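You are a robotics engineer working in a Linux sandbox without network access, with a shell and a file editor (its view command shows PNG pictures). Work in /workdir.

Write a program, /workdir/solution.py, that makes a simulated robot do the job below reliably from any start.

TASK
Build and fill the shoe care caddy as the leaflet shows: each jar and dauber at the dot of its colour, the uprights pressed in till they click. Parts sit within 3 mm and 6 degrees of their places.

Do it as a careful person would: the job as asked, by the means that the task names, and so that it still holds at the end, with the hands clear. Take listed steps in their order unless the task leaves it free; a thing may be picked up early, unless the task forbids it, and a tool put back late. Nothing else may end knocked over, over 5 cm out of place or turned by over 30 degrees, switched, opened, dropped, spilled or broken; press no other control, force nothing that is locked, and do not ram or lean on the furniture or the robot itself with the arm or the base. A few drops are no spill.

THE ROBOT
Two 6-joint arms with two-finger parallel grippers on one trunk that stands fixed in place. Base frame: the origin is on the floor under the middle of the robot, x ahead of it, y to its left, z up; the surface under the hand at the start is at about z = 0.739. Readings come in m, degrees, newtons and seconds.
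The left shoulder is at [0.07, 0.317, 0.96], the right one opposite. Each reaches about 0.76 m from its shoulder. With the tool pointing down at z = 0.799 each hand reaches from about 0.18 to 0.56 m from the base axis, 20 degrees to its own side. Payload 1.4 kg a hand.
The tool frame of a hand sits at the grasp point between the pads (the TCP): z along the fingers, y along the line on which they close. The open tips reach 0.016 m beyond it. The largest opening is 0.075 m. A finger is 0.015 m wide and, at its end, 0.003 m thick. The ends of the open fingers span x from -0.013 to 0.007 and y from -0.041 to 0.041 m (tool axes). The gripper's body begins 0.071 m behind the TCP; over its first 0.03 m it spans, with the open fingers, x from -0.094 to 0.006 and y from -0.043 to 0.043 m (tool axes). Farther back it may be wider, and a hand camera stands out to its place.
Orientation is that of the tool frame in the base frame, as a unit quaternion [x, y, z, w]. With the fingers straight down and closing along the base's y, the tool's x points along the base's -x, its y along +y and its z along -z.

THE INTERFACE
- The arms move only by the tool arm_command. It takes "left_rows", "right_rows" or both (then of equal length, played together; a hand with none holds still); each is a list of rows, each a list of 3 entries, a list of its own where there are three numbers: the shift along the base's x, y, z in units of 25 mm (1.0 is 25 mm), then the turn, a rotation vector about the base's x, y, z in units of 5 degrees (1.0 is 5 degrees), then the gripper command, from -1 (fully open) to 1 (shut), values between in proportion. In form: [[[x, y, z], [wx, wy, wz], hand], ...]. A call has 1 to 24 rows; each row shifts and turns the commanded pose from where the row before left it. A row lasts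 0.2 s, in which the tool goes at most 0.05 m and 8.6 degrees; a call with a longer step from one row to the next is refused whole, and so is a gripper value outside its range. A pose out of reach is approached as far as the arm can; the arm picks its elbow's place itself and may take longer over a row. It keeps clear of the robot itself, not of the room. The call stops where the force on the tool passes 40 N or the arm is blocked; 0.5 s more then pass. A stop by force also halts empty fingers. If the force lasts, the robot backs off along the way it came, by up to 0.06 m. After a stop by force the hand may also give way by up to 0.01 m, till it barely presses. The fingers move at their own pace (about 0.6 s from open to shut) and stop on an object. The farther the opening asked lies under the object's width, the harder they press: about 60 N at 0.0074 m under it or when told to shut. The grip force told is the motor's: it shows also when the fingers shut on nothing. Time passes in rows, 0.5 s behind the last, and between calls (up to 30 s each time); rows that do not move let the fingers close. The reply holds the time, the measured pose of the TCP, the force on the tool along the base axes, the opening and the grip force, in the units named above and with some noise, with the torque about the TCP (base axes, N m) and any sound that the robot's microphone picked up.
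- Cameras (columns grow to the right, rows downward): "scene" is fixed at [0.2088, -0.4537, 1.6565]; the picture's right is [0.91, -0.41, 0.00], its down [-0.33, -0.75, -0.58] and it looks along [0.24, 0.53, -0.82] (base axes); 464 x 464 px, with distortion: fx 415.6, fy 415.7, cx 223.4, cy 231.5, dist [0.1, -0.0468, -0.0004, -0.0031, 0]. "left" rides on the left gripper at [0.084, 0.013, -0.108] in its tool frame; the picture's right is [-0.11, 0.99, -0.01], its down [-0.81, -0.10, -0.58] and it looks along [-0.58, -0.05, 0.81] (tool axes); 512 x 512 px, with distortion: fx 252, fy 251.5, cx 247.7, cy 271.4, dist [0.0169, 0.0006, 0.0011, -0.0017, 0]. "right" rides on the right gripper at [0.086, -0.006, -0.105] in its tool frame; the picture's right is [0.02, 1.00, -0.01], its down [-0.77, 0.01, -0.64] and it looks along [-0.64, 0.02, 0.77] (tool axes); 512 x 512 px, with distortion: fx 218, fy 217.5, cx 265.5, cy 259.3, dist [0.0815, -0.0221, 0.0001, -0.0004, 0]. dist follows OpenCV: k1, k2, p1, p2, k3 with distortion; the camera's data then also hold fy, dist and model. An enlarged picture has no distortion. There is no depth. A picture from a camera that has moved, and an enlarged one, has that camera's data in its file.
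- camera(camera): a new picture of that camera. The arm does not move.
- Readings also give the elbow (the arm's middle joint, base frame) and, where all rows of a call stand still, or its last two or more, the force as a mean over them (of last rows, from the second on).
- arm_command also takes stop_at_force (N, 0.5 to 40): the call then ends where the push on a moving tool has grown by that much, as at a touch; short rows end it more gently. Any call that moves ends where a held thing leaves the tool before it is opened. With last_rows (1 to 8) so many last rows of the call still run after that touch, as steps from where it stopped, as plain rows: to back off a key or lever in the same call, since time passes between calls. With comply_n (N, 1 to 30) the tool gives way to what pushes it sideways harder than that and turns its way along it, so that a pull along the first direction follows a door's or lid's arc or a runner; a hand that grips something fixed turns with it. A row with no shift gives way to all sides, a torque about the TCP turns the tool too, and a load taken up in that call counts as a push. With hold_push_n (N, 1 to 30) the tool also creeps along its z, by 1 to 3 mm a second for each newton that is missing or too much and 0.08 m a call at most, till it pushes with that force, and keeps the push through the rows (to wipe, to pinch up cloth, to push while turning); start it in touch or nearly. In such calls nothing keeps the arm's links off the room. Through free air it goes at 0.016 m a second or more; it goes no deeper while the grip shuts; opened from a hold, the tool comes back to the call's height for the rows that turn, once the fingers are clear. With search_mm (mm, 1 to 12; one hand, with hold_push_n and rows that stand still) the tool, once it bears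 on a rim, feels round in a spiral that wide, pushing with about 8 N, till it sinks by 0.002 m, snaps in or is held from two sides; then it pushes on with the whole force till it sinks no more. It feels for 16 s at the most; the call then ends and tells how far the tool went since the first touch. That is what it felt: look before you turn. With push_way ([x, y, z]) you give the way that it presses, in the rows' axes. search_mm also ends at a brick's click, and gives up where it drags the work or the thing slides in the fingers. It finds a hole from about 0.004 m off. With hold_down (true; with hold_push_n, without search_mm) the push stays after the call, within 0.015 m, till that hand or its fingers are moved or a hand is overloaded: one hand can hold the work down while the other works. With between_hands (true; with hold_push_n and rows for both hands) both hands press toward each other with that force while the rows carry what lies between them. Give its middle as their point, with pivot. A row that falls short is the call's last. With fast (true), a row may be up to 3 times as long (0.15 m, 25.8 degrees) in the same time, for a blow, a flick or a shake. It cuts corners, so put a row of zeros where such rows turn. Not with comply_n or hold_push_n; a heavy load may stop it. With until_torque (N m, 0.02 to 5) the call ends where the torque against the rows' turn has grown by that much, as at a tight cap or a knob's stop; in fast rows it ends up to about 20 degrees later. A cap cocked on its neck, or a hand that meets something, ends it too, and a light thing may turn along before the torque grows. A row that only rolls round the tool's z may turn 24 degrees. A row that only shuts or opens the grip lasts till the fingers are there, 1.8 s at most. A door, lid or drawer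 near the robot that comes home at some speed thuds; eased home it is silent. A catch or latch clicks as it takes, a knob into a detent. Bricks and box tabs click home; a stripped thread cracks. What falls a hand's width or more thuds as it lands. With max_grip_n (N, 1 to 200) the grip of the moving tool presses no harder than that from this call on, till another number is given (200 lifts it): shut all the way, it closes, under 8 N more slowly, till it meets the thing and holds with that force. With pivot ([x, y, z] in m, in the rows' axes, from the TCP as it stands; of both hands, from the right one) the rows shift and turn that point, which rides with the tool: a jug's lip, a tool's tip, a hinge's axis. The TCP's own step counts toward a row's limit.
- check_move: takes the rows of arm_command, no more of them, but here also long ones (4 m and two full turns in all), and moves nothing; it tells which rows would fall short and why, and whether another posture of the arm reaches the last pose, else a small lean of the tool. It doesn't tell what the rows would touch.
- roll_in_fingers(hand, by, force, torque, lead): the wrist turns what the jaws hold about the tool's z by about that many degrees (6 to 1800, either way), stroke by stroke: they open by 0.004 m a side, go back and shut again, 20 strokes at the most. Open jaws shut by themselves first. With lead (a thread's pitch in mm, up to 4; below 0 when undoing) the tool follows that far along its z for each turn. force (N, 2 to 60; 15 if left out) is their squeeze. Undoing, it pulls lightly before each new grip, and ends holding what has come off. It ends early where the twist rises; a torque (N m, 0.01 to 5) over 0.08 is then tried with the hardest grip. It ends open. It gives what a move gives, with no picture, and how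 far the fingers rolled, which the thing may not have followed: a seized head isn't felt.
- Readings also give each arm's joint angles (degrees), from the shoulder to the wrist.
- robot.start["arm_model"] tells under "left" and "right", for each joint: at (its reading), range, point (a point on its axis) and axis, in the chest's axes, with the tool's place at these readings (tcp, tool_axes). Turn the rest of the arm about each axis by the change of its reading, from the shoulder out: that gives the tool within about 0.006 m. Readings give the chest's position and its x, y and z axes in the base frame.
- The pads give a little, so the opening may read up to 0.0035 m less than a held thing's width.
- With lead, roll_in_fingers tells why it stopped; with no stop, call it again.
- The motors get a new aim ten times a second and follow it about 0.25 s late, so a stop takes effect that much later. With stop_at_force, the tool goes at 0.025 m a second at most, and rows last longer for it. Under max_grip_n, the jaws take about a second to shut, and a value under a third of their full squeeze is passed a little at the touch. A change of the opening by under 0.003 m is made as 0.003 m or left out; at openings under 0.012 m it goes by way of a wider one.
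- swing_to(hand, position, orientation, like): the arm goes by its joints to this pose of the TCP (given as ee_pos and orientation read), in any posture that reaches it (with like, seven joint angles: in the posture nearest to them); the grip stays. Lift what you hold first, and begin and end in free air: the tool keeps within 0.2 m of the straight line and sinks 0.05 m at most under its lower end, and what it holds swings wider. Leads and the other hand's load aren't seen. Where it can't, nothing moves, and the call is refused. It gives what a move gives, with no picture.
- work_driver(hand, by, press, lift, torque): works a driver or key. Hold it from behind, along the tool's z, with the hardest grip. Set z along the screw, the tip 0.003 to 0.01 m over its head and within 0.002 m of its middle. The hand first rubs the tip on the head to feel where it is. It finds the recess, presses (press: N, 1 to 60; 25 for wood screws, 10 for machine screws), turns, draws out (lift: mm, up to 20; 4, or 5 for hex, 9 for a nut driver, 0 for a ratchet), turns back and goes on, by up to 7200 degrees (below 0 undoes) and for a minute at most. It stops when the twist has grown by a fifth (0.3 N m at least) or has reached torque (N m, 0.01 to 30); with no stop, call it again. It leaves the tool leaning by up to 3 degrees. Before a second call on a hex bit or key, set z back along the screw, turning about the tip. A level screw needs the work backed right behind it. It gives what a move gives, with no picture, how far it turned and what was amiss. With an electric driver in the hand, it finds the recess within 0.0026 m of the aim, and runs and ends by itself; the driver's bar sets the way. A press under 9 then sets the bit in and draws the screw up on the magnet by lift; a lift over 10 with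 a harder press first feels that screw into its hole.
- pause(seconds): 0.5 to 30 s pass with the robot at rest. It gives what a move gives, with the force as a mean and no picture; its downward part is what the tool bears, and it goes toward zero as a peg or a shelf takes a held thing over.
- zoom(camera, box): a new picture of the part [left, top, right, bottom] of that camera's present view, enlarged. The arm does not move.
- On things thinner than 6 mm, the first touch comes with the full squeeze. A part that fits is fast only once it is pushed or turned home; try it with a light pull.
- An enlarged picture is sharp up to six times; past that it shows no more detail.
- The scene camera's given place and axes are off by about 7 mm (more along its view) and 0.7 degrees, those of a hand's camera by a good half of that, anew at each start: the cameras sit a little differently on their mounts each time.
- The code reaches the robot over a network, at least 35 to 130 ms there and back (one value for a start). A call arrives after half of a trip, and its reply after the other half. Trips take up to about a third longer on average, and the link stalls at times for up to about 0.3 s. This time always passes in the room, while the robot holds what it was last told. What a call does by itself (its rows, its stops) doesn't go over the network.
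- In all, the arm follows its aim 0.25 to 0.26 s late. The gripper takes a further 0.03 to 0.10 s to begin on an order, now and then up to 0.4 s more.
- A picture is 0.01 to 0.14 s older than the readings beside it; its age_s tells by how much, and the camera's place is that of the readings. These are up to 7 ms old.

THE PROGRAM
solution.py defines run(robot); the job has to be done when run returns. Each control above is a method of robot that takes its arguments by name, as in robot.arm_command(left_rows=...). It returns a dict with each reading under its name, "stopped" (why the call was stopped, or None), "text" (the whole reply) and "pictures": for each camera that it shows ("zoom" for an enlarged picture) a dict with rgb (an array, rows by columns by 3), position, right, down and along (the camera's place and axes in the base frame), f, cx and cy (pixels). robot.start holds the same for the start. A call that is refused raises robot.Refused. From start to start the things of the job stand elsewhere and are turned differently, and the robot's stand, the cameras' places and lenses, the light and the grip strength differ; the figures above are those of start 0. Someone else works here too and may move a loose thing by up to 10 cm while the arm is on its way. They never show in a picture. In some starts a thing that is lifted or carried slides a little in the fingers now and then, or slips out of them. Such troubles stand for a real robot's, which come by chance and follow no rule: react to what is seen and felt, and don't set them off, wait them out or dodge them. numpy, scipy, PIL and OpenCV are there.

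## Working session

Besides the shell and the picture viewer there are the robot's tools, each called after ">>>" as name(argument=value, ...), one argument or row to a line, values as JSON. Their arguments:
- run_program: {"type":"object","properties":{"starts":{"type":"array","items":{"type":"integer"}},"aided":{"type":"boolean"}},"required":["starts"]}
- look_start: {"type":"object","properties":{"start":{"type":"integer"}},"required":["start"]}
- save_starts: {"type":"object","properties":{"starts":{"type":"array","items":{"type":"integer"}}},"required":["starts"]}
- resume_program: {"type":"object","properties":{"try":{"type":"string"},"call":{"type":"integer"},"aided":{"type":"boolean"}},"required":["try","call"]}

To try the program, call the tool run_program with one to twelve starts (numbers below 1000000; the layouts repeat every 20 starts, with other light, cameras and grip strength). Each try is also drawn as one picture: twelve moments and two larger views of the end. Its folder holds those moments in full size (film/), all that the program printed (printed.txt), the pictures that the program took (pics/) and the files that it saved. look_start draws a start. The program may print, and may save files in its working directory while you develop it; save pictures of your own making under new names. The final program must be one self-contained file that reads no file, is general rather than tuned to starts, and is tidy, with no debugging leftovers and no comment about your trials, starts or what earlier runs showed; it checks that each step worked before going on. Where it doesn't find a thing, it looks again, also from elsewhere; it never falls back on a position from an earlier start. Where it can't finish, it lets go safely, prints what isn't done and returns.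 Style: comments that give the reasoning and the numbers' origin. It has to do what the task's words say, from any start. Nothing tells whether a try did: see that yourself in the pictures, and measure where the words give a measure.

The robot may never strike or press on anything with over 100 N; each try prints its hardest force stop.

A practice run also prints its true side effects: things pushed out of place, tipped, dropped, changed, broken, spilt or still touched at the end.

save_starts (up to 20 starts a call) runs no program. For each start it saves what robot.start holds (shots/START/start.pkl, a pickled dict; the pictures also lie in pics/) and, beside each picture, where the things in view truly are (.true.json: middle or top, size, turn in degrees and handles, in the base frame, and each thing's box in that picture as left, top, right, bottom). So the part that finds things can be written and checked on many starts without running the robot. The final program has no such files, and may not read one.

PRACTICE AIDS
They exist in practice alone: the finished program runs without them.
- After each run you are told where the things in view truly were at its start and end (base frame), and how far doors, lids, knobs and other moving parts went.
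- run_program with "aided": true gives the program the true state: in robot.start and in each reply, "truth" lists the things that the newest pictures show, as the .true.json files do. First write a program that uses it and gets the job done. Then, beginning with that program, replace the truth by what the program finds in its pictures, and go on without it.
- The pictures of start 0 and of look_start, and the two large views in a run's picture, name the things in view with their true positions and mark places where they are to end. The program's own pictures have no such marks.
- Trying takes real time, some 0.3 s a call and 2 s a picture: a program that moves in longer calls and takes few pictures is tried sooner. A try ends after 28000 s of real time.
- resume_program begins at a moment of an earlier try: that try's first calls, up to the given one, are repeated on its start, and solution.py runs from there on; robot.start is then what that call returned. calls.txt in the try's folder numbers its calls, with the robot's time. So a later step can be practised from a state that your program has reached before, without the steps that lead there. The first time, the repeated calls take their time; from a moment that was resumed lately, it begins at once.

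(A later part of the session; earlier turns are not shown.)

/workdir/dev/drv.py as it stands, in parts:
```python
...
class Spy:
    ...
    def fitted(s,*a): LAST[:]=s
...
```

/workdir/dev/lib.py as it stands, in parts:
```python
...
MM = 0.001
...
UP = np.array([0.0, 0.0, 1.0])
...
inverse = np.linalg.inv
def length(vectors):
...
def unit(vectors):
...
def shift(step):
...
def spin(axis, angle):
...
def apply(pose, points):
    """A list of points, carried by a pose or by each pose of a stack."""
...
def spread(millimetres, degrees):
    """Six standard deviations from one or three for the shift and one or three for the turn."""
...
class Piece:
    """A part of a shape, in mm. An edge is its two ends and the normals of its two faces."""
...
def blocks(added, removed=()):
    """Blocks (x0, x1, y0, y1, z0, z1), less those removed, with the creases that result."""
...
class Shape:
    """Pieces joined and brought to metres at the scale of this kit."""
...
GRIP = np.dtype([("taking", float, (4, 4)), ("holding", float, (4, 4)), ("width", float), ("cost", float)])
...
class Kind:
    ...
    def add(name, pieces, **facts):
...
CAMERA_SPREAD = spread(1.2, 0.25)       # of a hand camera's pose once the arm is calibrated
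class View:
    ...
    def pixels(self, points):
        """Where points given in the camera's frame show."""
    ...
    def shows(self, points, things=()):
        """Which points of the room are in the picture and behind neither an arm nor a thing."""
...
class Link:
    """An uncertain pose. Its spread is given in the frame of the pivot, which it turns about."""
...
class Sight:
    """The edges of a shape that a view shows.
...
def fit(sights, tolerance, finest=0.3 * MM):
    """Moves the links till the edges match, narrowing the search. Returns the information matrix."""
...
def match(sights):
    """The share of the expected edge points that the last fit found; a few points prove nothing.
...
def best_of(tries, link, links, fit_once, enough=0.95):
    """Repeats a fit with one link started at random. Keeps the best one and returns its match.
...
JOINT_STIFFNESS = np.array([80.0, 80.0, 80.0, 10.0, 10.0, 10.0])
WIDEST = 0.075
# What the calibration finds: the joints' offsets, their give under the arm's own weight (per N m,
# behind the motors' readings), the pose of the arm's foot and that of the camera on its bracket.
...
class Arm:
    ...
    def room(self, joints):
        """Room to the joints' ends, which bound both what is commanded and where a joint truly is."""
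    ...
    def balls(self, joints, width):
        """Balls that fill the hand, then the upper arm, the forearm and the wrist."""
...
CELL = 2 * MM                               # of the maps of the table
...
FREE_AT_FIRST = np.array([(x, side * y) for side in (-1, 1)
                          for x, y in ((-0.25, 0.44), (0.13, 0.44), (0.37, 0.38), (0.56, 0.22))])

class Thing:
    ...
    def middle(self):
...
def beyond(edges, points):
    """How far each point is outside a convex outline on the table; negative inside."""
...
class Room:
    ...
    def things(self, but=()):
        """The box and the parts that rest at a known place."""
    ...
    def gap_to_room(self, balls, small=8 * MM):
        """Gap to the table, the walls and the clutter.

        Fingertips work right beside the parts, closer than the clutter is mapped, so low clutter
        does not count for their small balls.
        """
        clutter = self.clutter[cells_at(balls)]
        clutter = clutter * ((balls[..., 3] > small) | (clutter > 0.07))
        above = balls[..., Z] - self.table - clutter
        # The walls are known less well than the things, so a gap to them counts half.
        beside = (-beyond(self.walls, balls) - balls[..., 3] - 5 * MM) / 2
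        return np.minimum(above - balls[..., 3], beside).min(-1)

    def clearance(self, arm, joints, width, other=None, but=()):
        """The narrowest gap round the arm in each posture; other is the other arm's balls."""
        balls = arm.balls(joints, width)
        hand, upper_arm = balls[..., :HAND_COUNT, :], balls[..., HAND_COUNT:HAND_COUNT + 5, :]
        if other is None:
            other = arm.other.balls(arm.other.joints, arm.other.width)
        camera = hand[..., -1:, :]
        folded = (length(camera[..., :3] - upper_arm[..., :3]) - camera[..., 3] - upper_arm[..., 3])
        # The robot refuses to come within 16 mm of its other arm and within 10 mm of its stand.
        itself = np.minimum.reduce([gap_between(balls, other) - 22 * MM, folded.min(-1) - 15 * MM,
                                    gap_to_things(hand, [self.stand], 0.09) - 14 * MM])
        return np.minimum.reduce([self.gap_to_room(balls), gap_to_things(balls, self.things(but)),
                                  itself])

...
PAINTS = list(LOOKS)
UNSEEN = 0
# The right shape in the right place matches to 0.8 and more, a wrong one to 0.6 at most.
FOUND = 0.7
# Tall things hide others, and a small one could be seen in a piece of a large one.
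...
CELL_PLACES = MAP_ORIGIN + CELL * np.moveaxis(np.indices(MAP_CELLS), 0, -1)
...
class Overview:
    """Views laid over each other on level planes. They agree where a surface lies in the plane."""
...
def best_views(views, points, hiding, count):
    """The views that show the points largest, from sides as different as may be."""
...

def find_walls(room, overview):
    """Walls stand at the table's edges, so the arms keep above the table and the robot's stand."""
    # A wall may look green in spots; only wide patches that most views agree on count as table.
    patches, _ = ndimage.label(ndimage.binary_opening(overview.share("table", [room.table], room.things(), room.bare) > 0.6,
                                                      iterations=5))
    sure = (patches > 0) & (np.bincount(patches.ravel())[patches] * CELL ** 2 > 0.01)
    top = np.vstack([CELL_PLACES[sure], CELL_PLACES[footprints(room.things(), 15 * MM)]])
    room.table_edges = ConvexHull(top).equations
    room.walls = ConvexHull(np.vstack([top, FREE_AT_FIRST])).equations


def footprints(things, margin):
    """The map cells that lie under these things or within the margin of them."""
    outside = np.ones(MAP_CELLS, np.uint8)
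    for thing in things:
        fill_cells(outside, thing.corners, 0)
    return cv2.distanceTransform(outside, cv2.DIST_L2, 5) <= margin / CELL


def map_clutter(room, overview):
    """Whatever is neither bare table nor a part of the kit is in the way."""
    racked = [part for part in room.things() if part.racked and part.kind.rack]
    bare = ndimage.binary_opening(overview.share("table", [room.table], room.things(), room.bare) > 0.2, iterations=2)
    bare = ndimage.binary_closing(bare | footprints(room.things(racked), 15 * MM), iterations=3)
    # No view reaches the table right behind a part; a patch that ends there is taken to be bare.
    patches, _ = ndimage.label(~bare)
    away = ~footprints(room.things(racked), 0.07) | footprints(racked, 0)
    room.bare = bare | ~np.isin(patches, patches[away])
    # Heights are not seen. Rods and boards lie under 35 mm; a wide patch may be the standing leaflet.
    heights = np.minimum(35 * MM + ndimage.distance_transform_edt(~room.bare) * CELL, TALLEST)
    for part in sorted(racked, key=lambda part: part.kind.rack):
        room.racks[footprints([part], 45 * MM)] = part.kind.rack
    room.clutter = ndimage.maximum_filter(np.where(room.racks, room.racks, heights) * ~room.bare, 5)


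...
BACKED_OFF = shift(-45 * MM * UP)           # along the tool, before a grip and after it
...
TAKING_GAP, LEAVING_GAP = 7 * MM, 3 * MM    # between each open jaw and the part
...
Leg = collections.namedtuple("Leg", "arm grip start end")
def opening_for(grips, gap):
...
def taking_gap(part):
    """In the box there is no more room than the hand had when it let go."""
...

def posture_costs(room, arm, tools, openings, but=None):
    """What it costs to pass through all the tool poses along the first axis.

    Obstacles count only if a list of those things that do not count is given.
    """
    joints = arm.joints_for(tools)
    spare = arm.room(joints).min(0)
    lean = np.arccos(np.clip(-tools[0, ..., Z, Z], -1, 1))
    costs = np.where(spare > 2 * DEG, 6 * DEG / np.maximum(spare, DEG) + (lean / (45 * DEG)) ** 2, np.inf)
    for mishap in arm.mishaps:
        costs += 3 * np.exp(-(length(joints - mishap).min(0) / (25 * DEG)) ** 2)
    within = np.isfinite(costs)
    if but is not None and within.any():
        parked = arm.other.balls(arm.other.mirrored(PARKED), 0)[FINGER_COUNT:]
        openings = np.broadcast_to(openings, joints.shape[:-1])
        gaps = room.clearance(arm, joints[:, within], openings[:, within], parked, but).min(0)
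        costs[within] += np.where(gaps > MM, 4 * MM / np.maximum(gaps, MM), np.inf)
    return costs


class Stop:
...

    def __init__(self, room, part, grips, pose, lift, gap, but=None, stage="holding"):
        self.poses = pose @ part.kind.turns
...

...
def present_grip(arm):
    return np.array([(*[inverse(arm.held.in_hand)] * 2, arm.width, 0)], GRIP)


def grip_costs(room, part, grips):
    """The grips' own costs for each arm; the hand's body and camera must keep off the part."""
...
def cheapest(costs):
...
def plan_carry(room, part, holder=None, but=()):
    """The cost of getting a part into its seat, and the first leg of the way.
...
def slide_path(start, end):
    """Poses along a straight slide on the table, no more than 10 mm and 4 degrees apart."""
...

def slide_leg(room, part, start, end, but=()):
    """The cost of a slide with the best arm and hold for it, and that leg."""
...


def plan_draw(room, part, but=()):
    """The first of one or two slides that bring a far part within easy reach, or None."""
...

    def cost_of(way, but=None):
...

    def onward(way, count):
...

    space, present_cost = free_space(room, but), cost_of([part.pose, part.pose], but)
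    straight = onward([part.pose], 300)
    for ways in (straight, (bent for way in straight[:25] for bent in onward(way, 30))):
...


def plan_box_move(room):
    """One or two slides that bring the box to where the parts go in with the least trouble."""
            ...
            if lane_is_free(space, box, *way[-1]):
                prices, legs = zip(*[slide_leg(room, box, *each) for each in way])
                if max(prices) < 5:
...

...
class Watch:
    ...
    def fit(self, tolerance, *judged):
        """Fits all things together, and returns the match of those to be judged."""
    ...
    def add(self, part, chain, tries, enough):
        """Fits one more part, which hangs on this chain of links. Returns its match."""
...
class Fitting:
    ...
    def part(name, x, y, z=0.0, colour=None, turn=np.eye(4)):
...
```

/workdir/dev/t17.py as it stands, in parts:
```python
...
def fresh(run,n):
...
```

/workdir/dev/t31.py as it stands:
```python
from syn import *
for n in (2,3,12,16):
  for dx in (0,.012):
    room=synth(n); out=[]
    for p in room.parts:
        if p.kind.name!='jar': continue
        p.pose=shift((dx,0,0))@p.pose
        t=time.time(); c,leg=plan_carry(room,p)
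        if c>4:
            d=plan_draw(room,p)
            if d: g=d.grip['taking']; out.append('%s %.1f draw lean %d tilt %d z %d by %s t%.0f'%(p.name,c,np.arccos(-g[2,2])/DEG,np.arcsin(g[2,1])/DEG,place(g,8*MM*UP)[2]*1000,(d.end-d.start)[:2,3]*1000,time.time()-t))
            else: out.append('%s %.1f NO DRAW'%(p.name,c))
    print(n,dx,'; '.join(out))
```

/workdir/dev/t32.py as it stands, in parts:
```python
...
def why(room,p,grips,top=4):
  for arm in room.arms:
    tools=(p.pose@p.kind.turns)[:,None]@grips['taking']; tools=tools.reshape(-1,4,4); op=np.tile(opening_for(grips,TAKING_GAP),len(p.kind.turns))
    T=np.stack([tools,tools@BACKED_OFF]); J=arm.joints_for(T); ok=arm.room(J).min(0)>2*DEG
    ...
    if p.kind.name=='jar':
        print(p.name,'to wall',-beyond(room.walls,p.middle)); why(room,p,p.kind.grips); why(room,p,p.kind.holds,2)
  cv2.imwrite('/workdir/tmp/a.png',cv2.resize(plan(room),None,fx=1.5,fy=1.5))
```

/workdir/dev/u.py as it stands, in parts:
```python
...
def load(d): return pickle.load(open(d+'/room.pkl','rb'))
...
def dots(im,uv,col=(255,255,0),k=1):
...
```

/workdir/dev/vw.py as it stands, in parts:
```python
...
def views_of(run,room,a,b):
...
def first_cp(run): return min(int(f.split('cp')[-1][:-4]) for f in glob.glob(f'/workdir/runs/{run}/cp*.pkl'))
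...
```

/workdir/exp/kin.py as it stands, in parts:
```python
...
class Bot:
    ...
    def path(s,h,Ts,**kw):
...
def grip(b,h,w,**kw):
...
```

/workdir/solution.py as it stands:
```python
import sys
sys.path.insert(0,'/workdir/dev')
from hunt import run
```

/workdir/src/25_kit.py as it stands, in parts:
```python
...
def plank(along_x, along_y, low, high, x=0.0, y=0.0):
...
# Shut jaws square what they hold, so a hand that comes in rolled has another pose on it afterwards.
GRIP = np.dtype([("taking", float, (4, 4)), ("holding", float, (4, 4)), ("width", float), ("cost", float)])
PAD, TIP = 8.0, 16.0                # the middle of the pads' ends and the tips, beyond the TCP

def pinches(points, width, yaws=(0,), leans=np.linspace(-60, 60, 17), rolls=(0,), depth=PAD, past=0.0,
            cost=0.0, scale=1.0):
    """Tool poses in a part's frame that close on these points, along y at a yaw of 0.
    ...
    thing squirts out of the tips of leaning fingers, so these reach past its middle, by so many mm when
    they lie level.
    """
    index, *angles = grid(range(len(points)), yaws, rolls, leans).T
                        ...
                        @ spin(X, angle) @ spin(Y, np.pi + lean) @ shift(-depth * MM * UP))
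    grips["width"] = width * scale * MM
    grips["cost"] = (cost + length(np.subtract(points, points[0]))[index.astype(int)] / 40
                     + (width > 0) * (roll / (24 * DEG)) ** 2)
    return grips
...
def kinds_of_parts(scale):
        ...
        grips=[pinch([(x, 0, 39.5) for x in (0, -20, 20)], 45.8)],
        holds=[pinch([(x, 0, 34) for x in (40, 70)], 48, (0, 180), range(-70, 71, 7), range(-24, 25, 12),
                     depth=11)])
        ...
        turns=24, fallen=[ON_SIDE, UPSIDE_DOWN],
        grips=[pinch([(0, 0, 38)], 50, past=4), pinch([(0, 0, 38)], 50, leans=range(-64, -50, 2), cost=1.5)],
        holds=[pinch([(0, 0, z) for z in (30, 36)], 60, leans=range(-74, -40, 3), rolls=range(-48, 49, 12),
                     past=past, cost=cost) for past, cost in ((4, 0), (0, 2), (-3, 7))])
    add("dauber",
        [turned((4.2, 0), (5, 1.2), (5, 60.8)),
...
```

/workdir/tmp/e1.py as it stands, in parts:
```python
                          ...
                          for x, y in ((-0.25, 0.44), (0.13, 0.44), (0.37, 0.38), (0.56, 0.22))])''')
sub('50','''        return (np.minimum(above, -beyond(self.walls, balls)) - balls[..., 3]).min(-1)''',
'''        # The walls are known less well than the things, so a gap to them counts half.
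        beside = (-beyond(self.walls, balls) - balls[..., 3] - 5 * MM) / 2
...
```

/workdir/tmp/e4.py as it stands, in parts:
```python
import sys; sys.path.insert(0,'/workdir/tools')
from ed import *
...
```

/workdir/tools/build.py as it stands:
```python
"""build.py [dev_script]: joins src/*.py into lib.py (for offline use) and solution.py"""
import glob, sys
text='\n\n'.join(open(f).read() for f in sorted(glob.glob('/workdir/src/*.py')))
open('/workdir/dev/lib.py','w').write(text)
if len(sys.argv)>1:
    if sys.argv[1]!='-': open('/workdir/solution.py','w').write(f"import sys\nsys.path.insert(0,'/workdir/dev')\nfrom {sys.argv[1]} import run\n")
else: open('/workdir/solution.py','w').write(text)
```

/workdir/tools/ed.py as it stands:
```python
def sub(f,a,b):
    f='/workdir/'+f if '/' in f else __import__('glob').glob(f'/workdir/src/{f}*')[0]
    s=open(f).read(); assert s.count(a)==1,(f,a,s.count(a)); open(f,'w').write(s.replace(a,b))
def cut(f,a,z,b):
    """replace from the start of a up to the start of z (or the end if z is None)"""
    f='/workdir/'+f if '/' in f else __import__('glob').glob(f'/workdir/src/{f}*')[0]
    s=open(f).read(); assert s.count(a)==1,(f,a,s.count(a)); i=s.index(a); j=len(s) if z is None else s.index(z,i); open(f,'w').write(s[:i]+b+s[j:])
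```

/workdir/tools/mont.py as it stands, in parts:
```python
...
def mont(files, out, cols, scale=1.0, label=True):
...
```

```bash
cd /workdir && python - <<'E'
import sys; sys.path.insert(0,'/workdir/tools')
from ed import *
sub('50','((-0.25, 0.44), (0.13, 0.44), (0.37, 0.38), (0.56, 0.22))','((-0.25, 0.44), (0.16, 0.44), (0.36, 0.36), (0.54, 0.2))')
E
python tools/build.py -; cat > dev/t33.py <<'E'
from t32 import *
ims=[]
for run in ('025_start12','025_start8','025_start9'):
  n=first_cp(run); room=fresh(run,n); A=views_of(run,room,0,n); V=[v for v in A if v.wide]
  room.bare[:]=False
  ov=Overview(room,V); find_walls(room,ov)
  jars=sorted([p for p in room.parts if p.kind.name=='jar'],key=lambda p:-beyond(room.walls,p.middle))[:2]
  for p in jars:
    e=room.walls[np.argmax(room.walls[:,:2]@p.middle[:2]+room.walls[:,2])]; d=-beyond(room.walls,p.middle); print(run,p.name,d)
    c=np.r_[p.middle[:2]+d*e[:2],room.table]; pts=c+np.outer(np.linspace(-.15,.15,31),[-e[1],e[0],0])
    v=best_views(A,pts[12:19],[],1)[0]; im=dots(bgr(v),v.pixels(apply(inverse(v.pose),pts)),(0,0,255)); ims.append(dots(im,v.pixels(apply(inverse(v.pose),pts-.01*np.r_[e[:2],0])),(255,0,0)))
mont(ims,'/workdir/tmp/a.png',3)
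E
cd dev && python t33.py
```

```text
025_start12 red jar 0.04236960458554995
025_start12 black jar 0.04950509255849417
025_start8 brown jar 0.059753145037165056
025_start8 black jar 0.1161491688744033
025_start9 brown jar 0.057988284001920076
025_start9 red jar 0.14280047584032962
```

View /workdir/tmp/a.png

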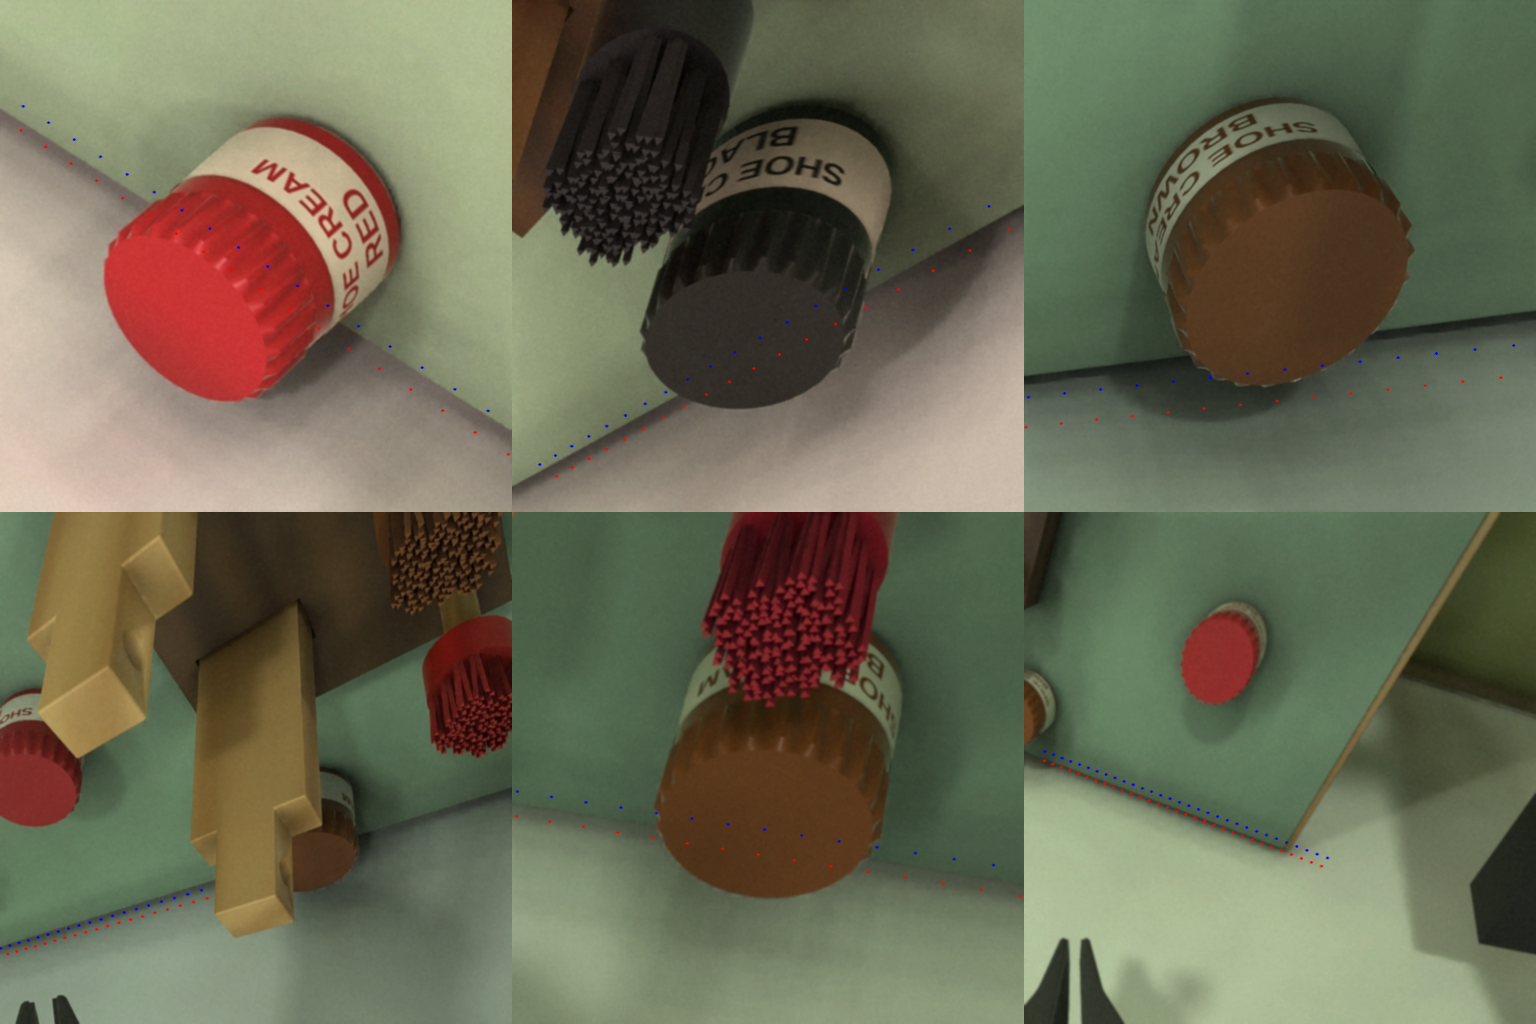

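```bash
cd /workdir && cat > tmp/e5.py <<'E'
import sys; sys.path.insert(0,'/workdir/tools')
from ed import *
cut('60','def find_walls','def footprints','''def fit_table_edge(room, views, start, end):
    """The match and the equation of the straight edge that runs near these two points on the table."""
    along = end - start
    pose = shift((*(start + end) / 2, room.table)) @ spin(Z, np.arctan2(along[Y], along[X]))
    shape = Shape(1, blocks([plank(length(along) / MM, 0.01, 0, 0.01)]))
    link, hiding = Link(pose, spread((0.01, 10, 0.01), (0.01, 0.01, 1))), room.things() + [room.stand]
    sights = [Sight(view, shape, Link(view.pose, CAMERA_SPREAD / 3), [link], hiding)
              for view in best_views(views, apply(pose, shape.points[::20]), hiding, 6)]

    def fit_once():
        fit(sights, 6 * MM, MM)
        return match(sights)

    edges = best_of(8, link, [link], fit_once) if sights else 0
    outward = -link.pose[:2, Y]
    return edges, np.r_[outward, -outward @ link.pose[:2, 3]]


def find_walls(room, overview):
    """Walls stand at the table's edges, so the arms keep above the table and the robot's stand."""
    # A wall may look green in spots; only wide patches that most views agree on count as table.
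    share = overview.share("table", [room.table], room.things(), room.bare)
    patches, _ = ndimage.label(ndimage.binary_opening(share > 0.6, iterations=5))
    sure = (patches > 0) & (np.bincount(patches.ravel())[patches] * CELL ** 2 > 0.01)
    top = ConvexHull(CELL_PLACES[sure | footprints(room.things(), 15 * MM)])
    room.table_edges = top.equations
    room.walls = ConvexHull(np.vstack([top.points, FREE_AT_FIRST])).equations
    # A wall's foot takes on the table's colour, so the long sides are placed by their edges.
    outline = cv2.approxPolyDP(top.points[top.vertices].astype(np.float32), 0.015, True)[:, 0]
    for start, end in zip(outline, np.roll(outline, -1, 0)):
        if length(end - start) > 0.25:
            edges, line = fit_table_edge(room, overview.views, start, end)
            if edges > 0.5 and beyond(line[None], FREE_AT_FIRST).max() < 0.03:
                room.walls = np.vstack([room.walls, line - (0, 0, WALL_GAP)])


''')
sub('60','UNSEEN = 0\n','UNSEEN = 0\nWALL_GAP = 0 * MM\n')
E
python tmp/e5.py; python tools/build.py -; cd dev; python t33.py;  grep -h '^!!' ../runs/025_start8/log.txt | grep -v snap
```

```text
025_start12 red jar 0.04236960458554995
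025_start12 black jar 0.04950509255849417
025_start8 brown jar 0.059753145037165056
025_start8 black jar 0.1161491688744033
025_start9 brown jar 0.057988284001920076
025_start9 red jar 0.14280047584032962
!! 604 stopped in row 1 (left hand): the force on the tool passed its limit at 44 N (the readings are from after the stop); the commanded pose is now the measured one
!! 652 stopped in row 1 (left hand): the force on the tool passed its limit at 43 N (the readings are from after the stop); the commanded pose is now the measured one
```

View /workdir/tmp/a.png

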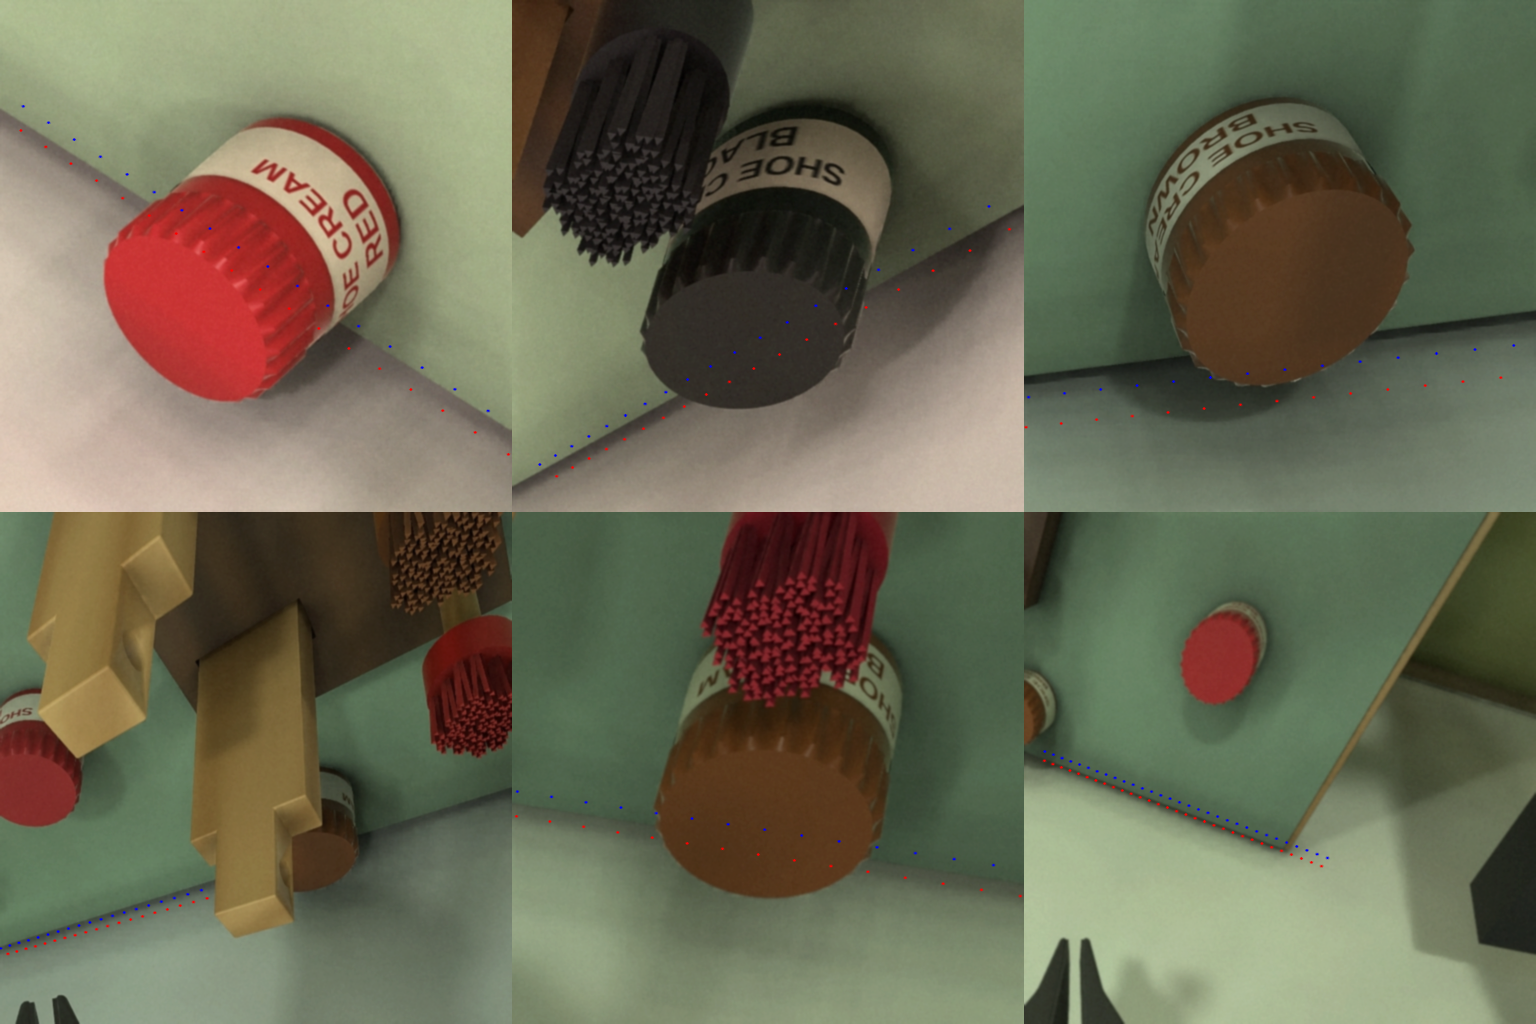

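```bash
cd /workdir/dev && cat > t34.py <<'E'
from t32 import *
f=lib.fit_table_edge
def g(room,views,a,b):
    r=f(room,views,a,b); print('  ',a,b,round(r[0],2),r[1],round(beyond(r[1][None],FREE_AT_FIRST).max(),3),beyond(r[1][None],np.array([a,b]))*1000); return r
lib.fit_table_edge=g
for run in sys.argv[1:]:
  n=first_cp(run); room=fresh(run,n); A=views_of(run,room,0,n); V=[v for v in A if v.wide]
  room.bare[:]=False; print(run)
  find_walls(room,Overview(room,V))
  if run=='025_start8':
    a=room.arms[0]
    for m in pickle.load(open('/workdir/runs/'+run+'/moves.pkl','rb')):
        if m[0] in (601,602,603,604,649,650,651,652): B=a.balls(m[5],m[8]); d=-beyond(room.walls,B)-B[:,3]; print(m[0],d.min(),d.argmin()-HAND_COUNT,(m[3]-m[4])/DEG,m[6])
E
python t34.py 025_start12 025_start8 025_start9
```

```text
025_start12
   [ 0.91 -0.  ] [0.38 0.35] 0.0 [ 0.56  0.83 -0.51] -0.007 [-0. -0.]
   [0.38 0.35] [ 0.09 -0.09] 0.0 [-0.84  0.55  0.13] 0.578 [ 0. -0.]
   [ 0.09 -0.09] [-0.05 -0.5 ] 0.0 [-0.94  0.33  0.12] 0.499 [ 0. -0.]
   [-0.05 -0.69] [ 0.26 -0.85] 0.0 [-0.47 -0.88 -0.63] -0.123 [ 0. -0.]
   [ 0.26 -0.85] [ 0.52 -0.85] 0.0 [-0.   -1.   -0.85] -0.41 [0. 0.]
   [ 0.52 -0.85] [ 0.91 -0.25] 0.0 [ 0.84 -0.54 -0.9 ] -0.337 [0. 0.]
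025_start8
   [ 0.37 -0.85] [ 0.91 -0.84] 0.0 [ 0.02 -1.   -0.86] -0.414 [-0. -0.]
   [ 0.91 -0.84] [ 0.91 -0.1 ] 0.0 [ 1.    0.   -0.91] -0.368 [-0.  0.]
   [ 0.91 -0.1 ] [0.88 0.48] 0.0 [ 1.    0.05 -0.9 ] -0.352 [-0.  0.]
   [0.84 0.65] [0.07 0.47] 0.0 [-0.22  0.97 -0.44] 0.04 [ 0. -0.]
   [0.07 0.47] [ 0.37 -0.85] 0.0 [-0.97 -0.22  0.17] 0.516 [-0.  0.]
601 0.007313069894514478 -51 [ 4.54  2.51  1.08 -3.51  5.68  2.12] [10.9, -15.5, 9.8]
602 0.007192155968106139 -51 [ 4.66  2.66  1.   -3.37  6.19  2.48] [7.4, -16.9, 9.7]
603 0.00708875731687637 -51 [ 4.82  2.76  0.94 -3.31  6.64  2.65] [6.5, -17.0, 11.2]
604 0.0051528141038355915 11 [0. 0. 0. 0. 0. 0.] [-1.5, -1.0, 0.4]
649 0.007766952695870143 -51 [ 3.34  2.04  1.38 -3.83  3.88  1.56] [8.2, -14.8, 11.0]
650 0.007766952695870143 -51 [ 3.49  1.85  1.55 -3.93  3.93  1.97] [5.9, -15.5, 10.8]
651 0.008020784049671891 -51 [ 3.63  1.88  1.32 -3.63  4.06  1.89] [7.8, -15.0, 9.8]
652 0.007449143664846593 11 [0. 0. 0. 0. 0. 0.] [-0.3, -0.2, -1.3]
025_start9
   [ 0.03 -0.85] [ 0.8  -0.84] 0.0 [ 0.02 -1.   -0.85] -0.408 [0. 0.]
   [ 0.83 -0.79] [ 0.87 -0.5 ] 0.0 [ 0.99 -0.15 -0.94] -0.373 [-0. -0.]
   [ 0.87 -0.5 ] [0.91 0.11] 0.0 [ 1.   -0.06 -0.9 ] -0.349 [-0.  0.]
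   [0.9  0.32] [0.28 0.46] 0.0 [ 0.21  0.98 -0.5 ] -0.041 [-0.  0.]
   [0.28 0.46] [-0.01 -0.76] 0.0 [-0.97  0.23  0.17] 0.512 [ 0. -0.]
```

```bash
cd /workdir && python - <<'E'
import sys; sys.path.insert(0,'/workdir/tools')
from ed import *
sub('60','''    shape = Shape(1, blocks([plank(length(along) / MM, 0.01, 0, 0.01)]))
''','''    shape = Shape(1, Piece([-UP[None]], [np.outer((-0.5, 0.5, 0, 0), (length(along) / MM, 0, 0))]))
''')
sub('60','''            if edges > 0.5 and beyond(line[None], FREE_AT_FIRST).max() < 0.03:''','''            # The side that the robot stands at has no wall.
            if edges > 0.5 and beyond(line[None], np.zeros(2)) < -0.3:''')
E
python tools/build.py -; cd dev; python t34.py 025_start12 025_start8 025_start9 025_start10 025_start11 025_start13 024_start4 024_start5 024_start6 024_start7 | awk '/^0|^6/ || ($0 ~ /\] 0\.[3-9][0-9]* \[/ || $0 ~ /\] 1.0 \[/)'
```

```text
025_start12
   [ 0.91 -0.  ] [0.38 0.35] 0.96 [ 0.56  0.83 -0.51] -0.007 [-2.88 -0.49]
   [0.38 0.35] [ 0.09 -0.09] 0.97 [-0.83  0.56  0.12] 0.57 [ -5.13 -10.82]
   [ 0.09 -0.09] [-0.05 -0.5 ] 0.38 [-0.95  0.33  0.11] 0.487 [-11.07 -10.09]
   [-0.05 -0.69] [ 0.26 -0.85] 0.58 [-0.5  -0.87 -0.63] -0.126 [-11.05 -21.23]
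   [ 0.52 -0.85] [ 0.91 -0.25] 0.46 [ 0.85 -0.53 -0.89] -0.331 [0.35 7.6 ]
025_start8
   [ 0.91 -0.1 ] [0.88 0.48] 0.31 [ 1.    0.05 -0.91] -0.366 [-13.14 -14.06]
   [0.84 0.65] [0.07 0.47] 0.97 [-0.22  0.98 -0.45] 0.032 [-2.74 -7.05]
   [0.07 0.47] [ 0.37 -0.85] 0.98 [-0.98 -0.22  0.17] 0.508 [ -0.59 -13.01]
601 -0.007968115497900208 -51 [ 4.54  2.51  1.08 -3.51  5.68  2.12] [10.9, -15.5, 9.8]
602 -0.008094013244004484 -51 [ 4.66  2.66  1.   -3.37  6.19  2.48] [7.4, -16.9, 9.7]
603 -0.00819266321671679 -51 [ 4.82  2.76  0.94 -3.31  6.64  2.65] [6.5, -17.0, 11.2]
604 -0.007439268886917004 11 [0. 0. 0. 0. 0. 0.] [-1.5, -1.0, 0.4]
649 -0.007574279369823345 -51 [ 3.34  2.04  1.38 -3.83  3.88  1.56] [8.2, -14.8, 11.0]
650 -0.007574279369823345 -51 [ 3.49  1.85  1.55 -3.93  3.93  1.97] [5.9, -15.5, 10.8]
651 -0.007333121078418037 -51 [ 3.63  1.88  1.32 -3.63  4.06  1.89] [7.8, -15.0, 9.8]
652 -0.005193148374227151 11 [0. 0. 0. 0. 0. 0.] [-0.3, -0.2, -1.3]
025_start9
   [ 0.83 -0.79] [ 0.87 -0.5 ] 0.93 [ 0.98 -0.22 -0.96] -0.387 [23.88  2.92]
   [ 0.87 -0.5 ] [0.91 0.11] 0.36 [ 1.   -0.09 -0.92] -0.361 [ -3.92 -21.24]
   [0.9  0.32] [0.28 0.46] 0.7 [ 0.23  0.97 -0.53] -0.062 [-10.49 -19.4 ]
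   [0.28 0.46] [-0.01 -0.76] 0.93 [-0.97  0.23  0.17] 0.511 [-1.39 -1.67]
025_start10
   [ 0.69 -0.85] [ 0.91 -0.65] 0.38 [ 0.67 -0.74 -1.08] -0.567 [13.23 13.84]
   [ 0.91 -0.65] [0.91 0.53] 0.53 [ 1.   -0.01 -0.92] -0.377 [ -6.86 -13.29]
   [0.91 0.53] [0.15 0.54] 0.99 [ 0.01  1.   -0.55] -0.107 [-11.63  -3.43]
   [0.15 0.54] [ 0.12 -0.84] 0.68 [-1.    0.02  0.13] 0.392 [-2.61 -0.04]
025_start11
   [0.91 0.41] [0.27 0.47] 0.76 [ 0.09  1.   -0.5 ] -0.051 [-20.34 -10.01]
   [0.25 0.45] [ 0.14 -0.84] 0.98 [-1.    0.09  0.21] 0.496 [-1.23 -1.24]
   [ 0.4  -0.85] [ 0.9  -0.78] 0.38 [ 0.14 -0.99 -0.88] -0.425 [14.05  9.84]
025_start13
   [0.91 0.53] [0.18 0.49] 0.88 [-0.08  1.   -0.47] -0.012 [-11.45   0.64]
   [0.18 0.49] [ 0.27 -0.84] 0.88 [-1.   -0.08  0.2 ] 0.487 [-11.66  -5.51]
024_start4
   [ 0.9  -0.79] [0.91 0.39] 0.3 [ 1.   -0.05 -0.91] -0.36 [ 23.87 -21.92]
   [0.91 0.39] [0.27 0.47] 0.97 [ 0.09  1.   -0.49] -0.038 [-16.91  -1.71]
   [0.27 0.47] [ 0.14 -0.84] 0.99 [-1.    0.09  0.22] 0.507 [-10.3   -0.97]
   [ 0.4  -0.85] [ 0.9  -0.79] 0.36 [ 0.08 -1.   -0.86] -0.406 [22.87  3.23]
024_start5
   [0.9  0.54] [0.14 0.48] 0.85 [-0.08  1.   -0.48] -0.016 [ -7.   -11.68]
   [0.14 0.48] [ 0.25 -0.85] 0.98 [-1.   -0.08  0.17] 0.453 [ -2.83 -11.01]
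024_start6
   [ 0.9  -0.76] [0.91 0.43] 0.31 [ 1.    0.05 -0.91] -0.361 [-53.64  18.76]
   [0.91 0.43] [0.2  0.46] 0.97 [ 0.03  1.   -0.47] -0.025 [-11.67  -5.91]
   [0.2  0.46] [ 0.15 -0.84] 0.94 [-1.    0.03  0.17] 0.437 [-10.5   -1.82]
   [ 0.41 -0.85] [ 0.9  -0.76] 0.33 [ 0.19 -0.98 -0.9 ] -0.441 [ 8.62 11.89]
024_start7
   [ 0.76 -0.85] [ 0.88 -0.4 ] 0.95 [ 0.97 -0.24 -0.96] -0.384 [-14.07  -2.29]
   [0.91 0.28] [0.29 0.45] 0.9 [ 0.24  0.97 -0.51] -0.042 [-17.17  -5.73]
   [0.29 0.45] [-0.04 -0.84] 0.79 [-0.97  0.24  0.16] 0.51 [-12.85   1.99]
   [-0.04 -0.84] [ 0.76 -0.85] 0.32 [-0.07 -1.   -0.82] -0.362 [ 23.33 -20.65]
```

```bash
cd /workdir && cat > tmp/e6.py <<'E'
import sys; sys.path.insert(0,'/workdir/tools')
from ed import *
sub('60','WALL_GAP = 0 * MM\n','')
cut('60','def fit_table_edge','    along = end - start','''def fit_table_edge(room, views, start, end):
    """The match and the ends of the straight edge that runs near these two points on the table."""
''')
cut('60','    edges = best_of(8, link','def find_walls','''    return best_of(16, link, [link], fit_once) if sights else 0, apply(link.pose, shape.points[[0, -1]])[:, :2]


''')
cut('60','    room.walls = ConvexHull(np.vstack([top.points','def footprints','''    # Colour gives the outline only to 15 mm, and jars stand that near a wall, so long sides are fitted.
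    outline = cv2.approxPolyDP(top.points[top.vertices].astype(np.float32), 0.015, True)[:, 0]
    points, walls = [top.points, FREE_AT_FIRST], []
    for start, end in zip(outline, np.roll(outline, -1, 0)):
        if length(end - start) > 0.25:
            edges, ends = fit_table_edge(room, overview.views, start, end)
            outward = unit(ends[1] - ends[0])[::-1] * (1, -1)
            # The side that the robot stands at has no wall. Elsewhere a slit of 5 mm or more shows.
            if edges > FOUND and ends[0] @ outward > 0.3:
                points.append(ends + 5 * MM * outward)
                walls.append([*outward, -points[-1][0] @ outward])
    room.walls = np.vstack([ConvexHull(np.vstack(points)).equations, *walls])


''')
cut('50','''        # The walls are known less well''','''
    def clearance''','''        return (np.minimum(above, -beyond(self.walls, balls)) - balls[..., 3]).min(-1)
''')
E
python tmp/e6.py; python tools/build.py -; cd dev; python t33.py; python t32.py
```

```text
025_start12 red jar 0.04239482800606059
025_start12 black jar 0.051679647860809474
025_start8 brown jar 0.04878606998813212
025_start8 black jar 0.11143803957189113
025_start9 brown jar 0.06854914995982903
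025_start9 red jar 0.15251583506386868
black jar to wall 0.051679647860809474
black jar left wall,things,clutter [-4.19 10.81 -0.93] lean 63 [ -3.  41.  41. -52. -25.  13.]
black jar left wall,things,clutter [-4.26 18.61  7.61] lean 0 [-13.  69. -47.  70.  -2.  32.]
black jar left wall,things,clutter [-4.44 10.81  4.33] lean 61 [ -4.  40.  40. -48. -25.  14.]
black jar left wall,things,clutter [-4.59  2.69 29.6 ] lean 45 [-13.  37.  27. -16.   8.  -9.]
black jar right wall,things,clutter [15.71 -7.98 22.28] lean 54 [ 54.  80. -58.  18. -29.  27.]
black jar right wall,things,clutter [18.46 -8.1  16.85] lean 56 [ 54.  78. -52.  12. -30.  26.]
black jar right wall,things,clutter [ 21.01 -11.85  11.44] lean 58 [ 55.  76. -47.   6. -31.  25.]
black jar right wall,things,clutter [ 21.07 -15.14  -4.67] lean 64 [ 55.  74. -37.  -8. -34.  22.]
black jar left wall,things,clutter [-1.62 -2.08 21.71] lean 53 [-14.  37.  36. -34.  15. -27.]
black jar left wall,things,clutter [-2.21 -0.62  8.13] lean 58 [-12.  40.  43. -49.  12. -51.]
black jar right wall,things,clutter [13.81 -8.24 22.83] lean 53 [ 54.  81. -60.  19. -28.  27.]
black jar right wall,things,clutter [18.27 -8.45 12.49] lean 51 [ 54.  82. -62.  19. -21. -10.]
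brown jar to wall 0.19436581534890307
brown jar right wall,things,clutter [166.3   41.08  23.26] lean 53 [ 18.  80. -59.  23. -36.  34.]
brown jar right wall,things,clutter [168.64  40.89  17.83] lean 55 [ 19.  78. -53.  18. -37.  34.]
brown jar right wall,things,clutter [149.65  16.63  25.56] lean 51 [  5.  75. -49.  16.  32. -27.]
brown jar right wall,things,clutter [149.14  16.23  26.09] lean 52 [  5.  76. -50.  16.  32. -27.]
brown jar right wall,things,clutter [165.08  37.58  23.83] lean 52 [ 18.  81. -60.  25. -35.  35.]
brown jar right wall,things,clutter [162.99  38.18  23.82] lean 52 [ 18.  82. -62.  26. -35.  35.]
red jar to wall 0.04239482800606059
red jar left wall,things,clutter [-4.52 -2.19 -4.35] lean 63 [-18.  83. -53.  -2.   2.  -1.]
red jar left wall,things,clutter [-5.68  6.21 -6.19] lean 61 [-18.  85. -59.   3.   2.  -1.]
red jar left wall,things,clutter [-13.57   7.59  -5.9 ] lean 63 [-15.  85. -57.   0. -15.   7.]
red jar left wall,things,clutter [-13.81   7.77  -8.48] lean 61 [-15.  88. -65.   7. -15.   8.]
red jar left wall,things,clutter [-4.21 -1.87 -3.9 ] lean 59 [-20.  82. -51.   3.  19. -72.]
red jar left wall,things,clutter [ 2.24  0.01 -5.1 ] lean 61 [-20.  84. -55.   1.   2.  26.]
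```

```bash
cd /workdir && grep -n "_GAP\|opening_for\|taking_gap" src/*.py | cut -c1-170
```

```text
src/65_plan.py:8:TAKING_GAP, LEAVING_GAP = 7 * MM, 3 * MM    # between each open jaw and the part
src/65_plan.py:14:def opening_for(grips, gap):
src/65_plan.py:18:def taking_gap(part):
src/65_plan.py:20:    return LEAVING_GAP if part.box else TAKING_GAP
src/65_plan.py:50:        openings = np.array([opening_for(grips, each) for each in (0, 0, gap, gap)])[:, None]
src/65_plan.py:66:    return Stop(room, part, part.kind.grips, pose, way_out(room, part, pose), taking_gap(part), but, "taking")
src/65_plan.py:71:    return Stop(room, part, grips, seat, seat[:3, Z] * (part.kind.entry + HOVER), LEAVING_GAP, but)
src/65_plan.py:127:        spots = [Stop(room, part, grips, pose, LIFT, TAKING_GAP, but)
src/65_plan.py:162:        posture_costs(room, arm, tools, opening_for(holds, TAKING_GAP), [part, *but]) for arm in room.arms]
src/70_handle.py:8:    arm.opening = opening_for(leg.grip, taking_gap(part))
src/70_handle.py:32:    arm.set_jaws(max(arm.width + 2 * LEAVING_GAP + 2 * MM, 13 * MM))
src/70_handle.py:65:    spots = [Stop(room, part, grip, pose, LIFT, TAKING_GAP, [part])
```

```bash
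cd /workdir && cat > tmp/e7.py <<'E'
import sys; sys.path.insert(0,'/workdir/tools')
from ed import *
sub('25','''("width", float), ("cost", float)])''','''("width", float),
                 ("opening", float), ("cost", float)])''')
sub('25','''            cost=0.0, scale=1.0):''','''            gap=7.0, cost=0.0, scale=1.0):''')
sub('25','''    they lie level.
''','''    they lie level. Each open jaw leaves the gap, and more if it is rolled.
''')
sub('25','''    grips["width"] = width * scale * MM
''','''    grips["width"] = width * scale * MM
    grips["opening"] = (width > 0) * np.minimum((width * scale + 2 * gap + 20 * np.abs(roll)) * MM, WIDEST)
''')
sub('40','WIDEST = 0.075\n','')
sub('25','''PAD, TIP = 8.0''','''WIDEST = 0.075
PAD, TIP = 8.0''')
sub('25','(40, 70)], 48,','(40, 70)], 45.8,')
cut('25','''        grips=[pinch([(0, 0, 38)], 50, past=4), pinch''','''    add("dauber"''','''        grips=[pinch([(0, 0, 38)], 50, past=4), pinch([(0, 0, 38)], 50, past=2, gap=3.5, cost=1.5)],
        holds=[pinch([(0, 0, z) for z in (32, 37)], 50, leans=[*range(-74, -46, 3), *range(-40, 50, 10)],
                     rolls=range(-48, 49, 12), past=past, gap=gap, cost=(4 - past) ** 2 / 7 + (7 - gap) / 2)
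               for past in (4, 0, -3) for gap in (7, 3)])
''')
sub('65','''TAKING_GAP, LEAVING_GAP = 7 * MM, 3 * MM    # between each open jaw and the part''','''LEAVING_GAP = 3 * MM                        # between each open jaw and a part in the box''')
cut('65','def opening_for','def posture_costs','''def opening_for(grips, in_box):
    return grips["width"] + 2 * LEAVING_GAP if in_box else grips["opening"]


''')
sub('65','pose, lift, gap, but=None, stage="holding"):','pose, lift, but=None, in_box=False, stage="holding"):')
sub('65','''np.array([opening_for(grips, each) for each in (0, 0, gap, gap)])[:, None]''','''np.repeat([grips["width"], opening_for(grips, in_box)], 2, 0)[:, None]''')
sub('65','taking_gap(part), but, "taking")','but, part.box, "taking")')
sub('65','LEAVING_GAP, but)\n','but, True)\n')
sub('65','LIFT, TAKING_GAP, but)','LIFT, but)')
sub('65','* 2, arm.width, 0)], GRIP)','* 2, arm.width, arm.width + 10 * MM, 0)], GRIP)')
cut('65','def slide_leg','def plan_draw','''def hold_costs(room, part, holds, poses, but):
    """What it costs each arm to keep each hold through these poses of the part."""
    tools = np.array(poses)[:, None] @ holds["taking"]
    tools = np.vstack([tools, tools[::max(len(tools) - 1, 1)] @ BACKED_OFF])
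    return holds["cost"] + [posture_costs(room, arm, tools, holds["opening"], but) for arm in room.arms]


def holds_at(room, part, pose, but):
    """The 300 best holds on a part in this pose, in all its turns that look alike."""
    holds = part.kind.holds[np.isfinite(grip_costs(room, part, part.kind.holds)).all(0)]
    turned_holds = np.tile(holds, len(part.kind.turns))
    turned_holds["taking"] = (part.kind.turns[:, None] @ holds["taking"]).reshape(-1, 4, 4)
    return turned_holds[np.argsort(hold_costs(room, part, turned_holds, [pose], but).min(0))[:300]]


def slide_leg(room, part, holds, start, end, but):
    """The cost of a slide with the best arm and hold for it, and that leg."""
    path = slide_path(start, end)
    costs = hold_costs(room, part, holds, path[np.linspace(0, len(path) - 1, 6).astype(int)], but)
    choice = cheapest(costs)
    return costs[choice], Leg(room.arms[choice[0]], holds[choice[1]], start, end)


''')
cut('65','''    straight = onward([part.pose], 300)''','def plan_box_move','''    holds, straight = holds_at(room, part, part.pose, but), onward([part.pose], 300)
    for ways in (straight, (bent for way in straight[:25] for bent in onward(way, 30))):
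        options = [(cost_of(way, but), *slide_leg(room, part, holds, *way[:2], but))
                   for way in sorted(ways, key=cost_of)[:20]]
        # A slide may be clumsy, as nothing has to fit; a quarter of its cost counts.
        cost, leg = min(((after + slide / 4, leg) for after, slide, leg in options),
                        key=lambda option: option[0], default=(np.inf, None))
        if cost + 1.5 < present_cost:
            return leg
    return None


''')
sub('65','''zip(*[slide_leg(room, box, *each) for each in way])''','''zip(*[slide_leg(room, box, holds_at(room, box, start, [box]), start, end, [box])
                                     for start, end in way])''')
sub('70','opening_for(leg.grip, taking_gap(part))','opening_for(leg.grip, part.box)')
sub('70','LIFT, TAKING_GAP, [part])','LIFT, [part])')
sub('60','''    room.clutter = ndimage.maximum_filter(np.where(room.racks, room.racks, heights) * ~room.bare, 5)''','''    cluttered = ~room.bare & (beyond(room.walls, CELL_PLACES) < -20 * MM)     # the rest is the wall's foot
    room.clutter = ndimage.maximum_filter(np.where(room.racks, room.racks, heights) * cluttered, 5)''')
sub('dev/t32.py','opening_for(grips,TAKING_GAP)',"grips['opening']")
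sub('dev/t32.py',"why(room,p,p.kind.grips); why(room,p,p.kind.holds,2)","why(room,p,p.kind.grips,1); why(room,p,p.kind.holds,2); t=time.time(); d=plan_draw(room,p); print(plan_carry(room,p)[0],d and (d.arm.name,d.grip['cost'],(d.end-d.start)[:2,3]),time.time()-t)")
E
python tmp/e7.py; python tools/build.py -; cd dev; python t32.py; python t31.py
```

```text
black jar to wall 0.051679647860809474
black jar left wall,things,clutter [-0.9  2.7 29.7] lean 45 [-13.  36.  27. -16.   8.  -9.]
black jar right wall,things,clutter [ 18.41 -15.63   6.04] lean 60 [ 55.  76. -45.   3. -32.  24.]
black jar left wall,things,clutter [ 8.92  6.18 19.06] lean 15 [-15.  54. -18.  42.   7.  17.]
black jar left wall,things,clutter [ 8.91  6.17 18.69] lean 15 [-15.  54. -17.  42.   7.  17.]
black jar right wall,things,clutter [18.76 -7.67 23.91] lean 53 [ 54.  81. -60.  20. -28.  27.]
black jar right wall,things,clutter [16.14 -7.67 23.91] lean 53 [ 54.  81. -60.  20. -28.  27.]
inf ('left', np.float64(2.25), array([-0.13,  0.08])) 19.550586223602295
brown jar to wall 0.19436581534890307
brown jar right wall,things,clutter [152.62  16.23  26.86] lean 52 [  5.  75. -49.  15.  32. -27.]
brown jar right wall,things,clutter [166.8   40.59  24.91] lean 52 [ 18.  80. -60.  25. -35.  35.]
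brown jar right wall,things,clutter [168.75  40.59  24.91] lean 52 [ 18.  80. -60.  25. -35.  35.]
3.1949205424792932 None 25.122422695159912
red jar to wall 0.04239482800606059
red jar left wall,things,clutter [-0.75  1.33 -3.87] lean 62 [-17.  82. -53.  -1.  -7.  17.]
red jar left wall,things,clutter [-0.75 -4.06 -4.56] lean 62 [-17.  83. -53.  -1.  -7.  17.]
inf None 16.783831119537354
2 0 brown jar inf draw lean 56 tilt -12 z 37 by [-150.5    68.71] t9
2 0.012 brown jar inf draw lean 62 tilt 12 z 37 by [-131.32   89.24] t8
3 0 red jar inf draw lean 64 tilt 48 z 35 by [-146.31    1.45] t8
3 0.012 red jar inf draw lean 75 tilt 48 z 35 by [-19.9  26.4] t11
12 0 brown jar 4.5 NO DRAW; red jar inf draw lean 64 tilt 24 z 39 by [-59.84  34.43] t24
12 0.012 brown jar 5.2 draw lean 51 tilt 12 z 34 by [-149.31   89.5 ] t13; red jar inf NO DRAW
16 0 red jar 5.0 NO DRAW
16 0.012 red jar inf draw lean 62 tilt 12 z 38 by [-91.06 -19.24] t5
```

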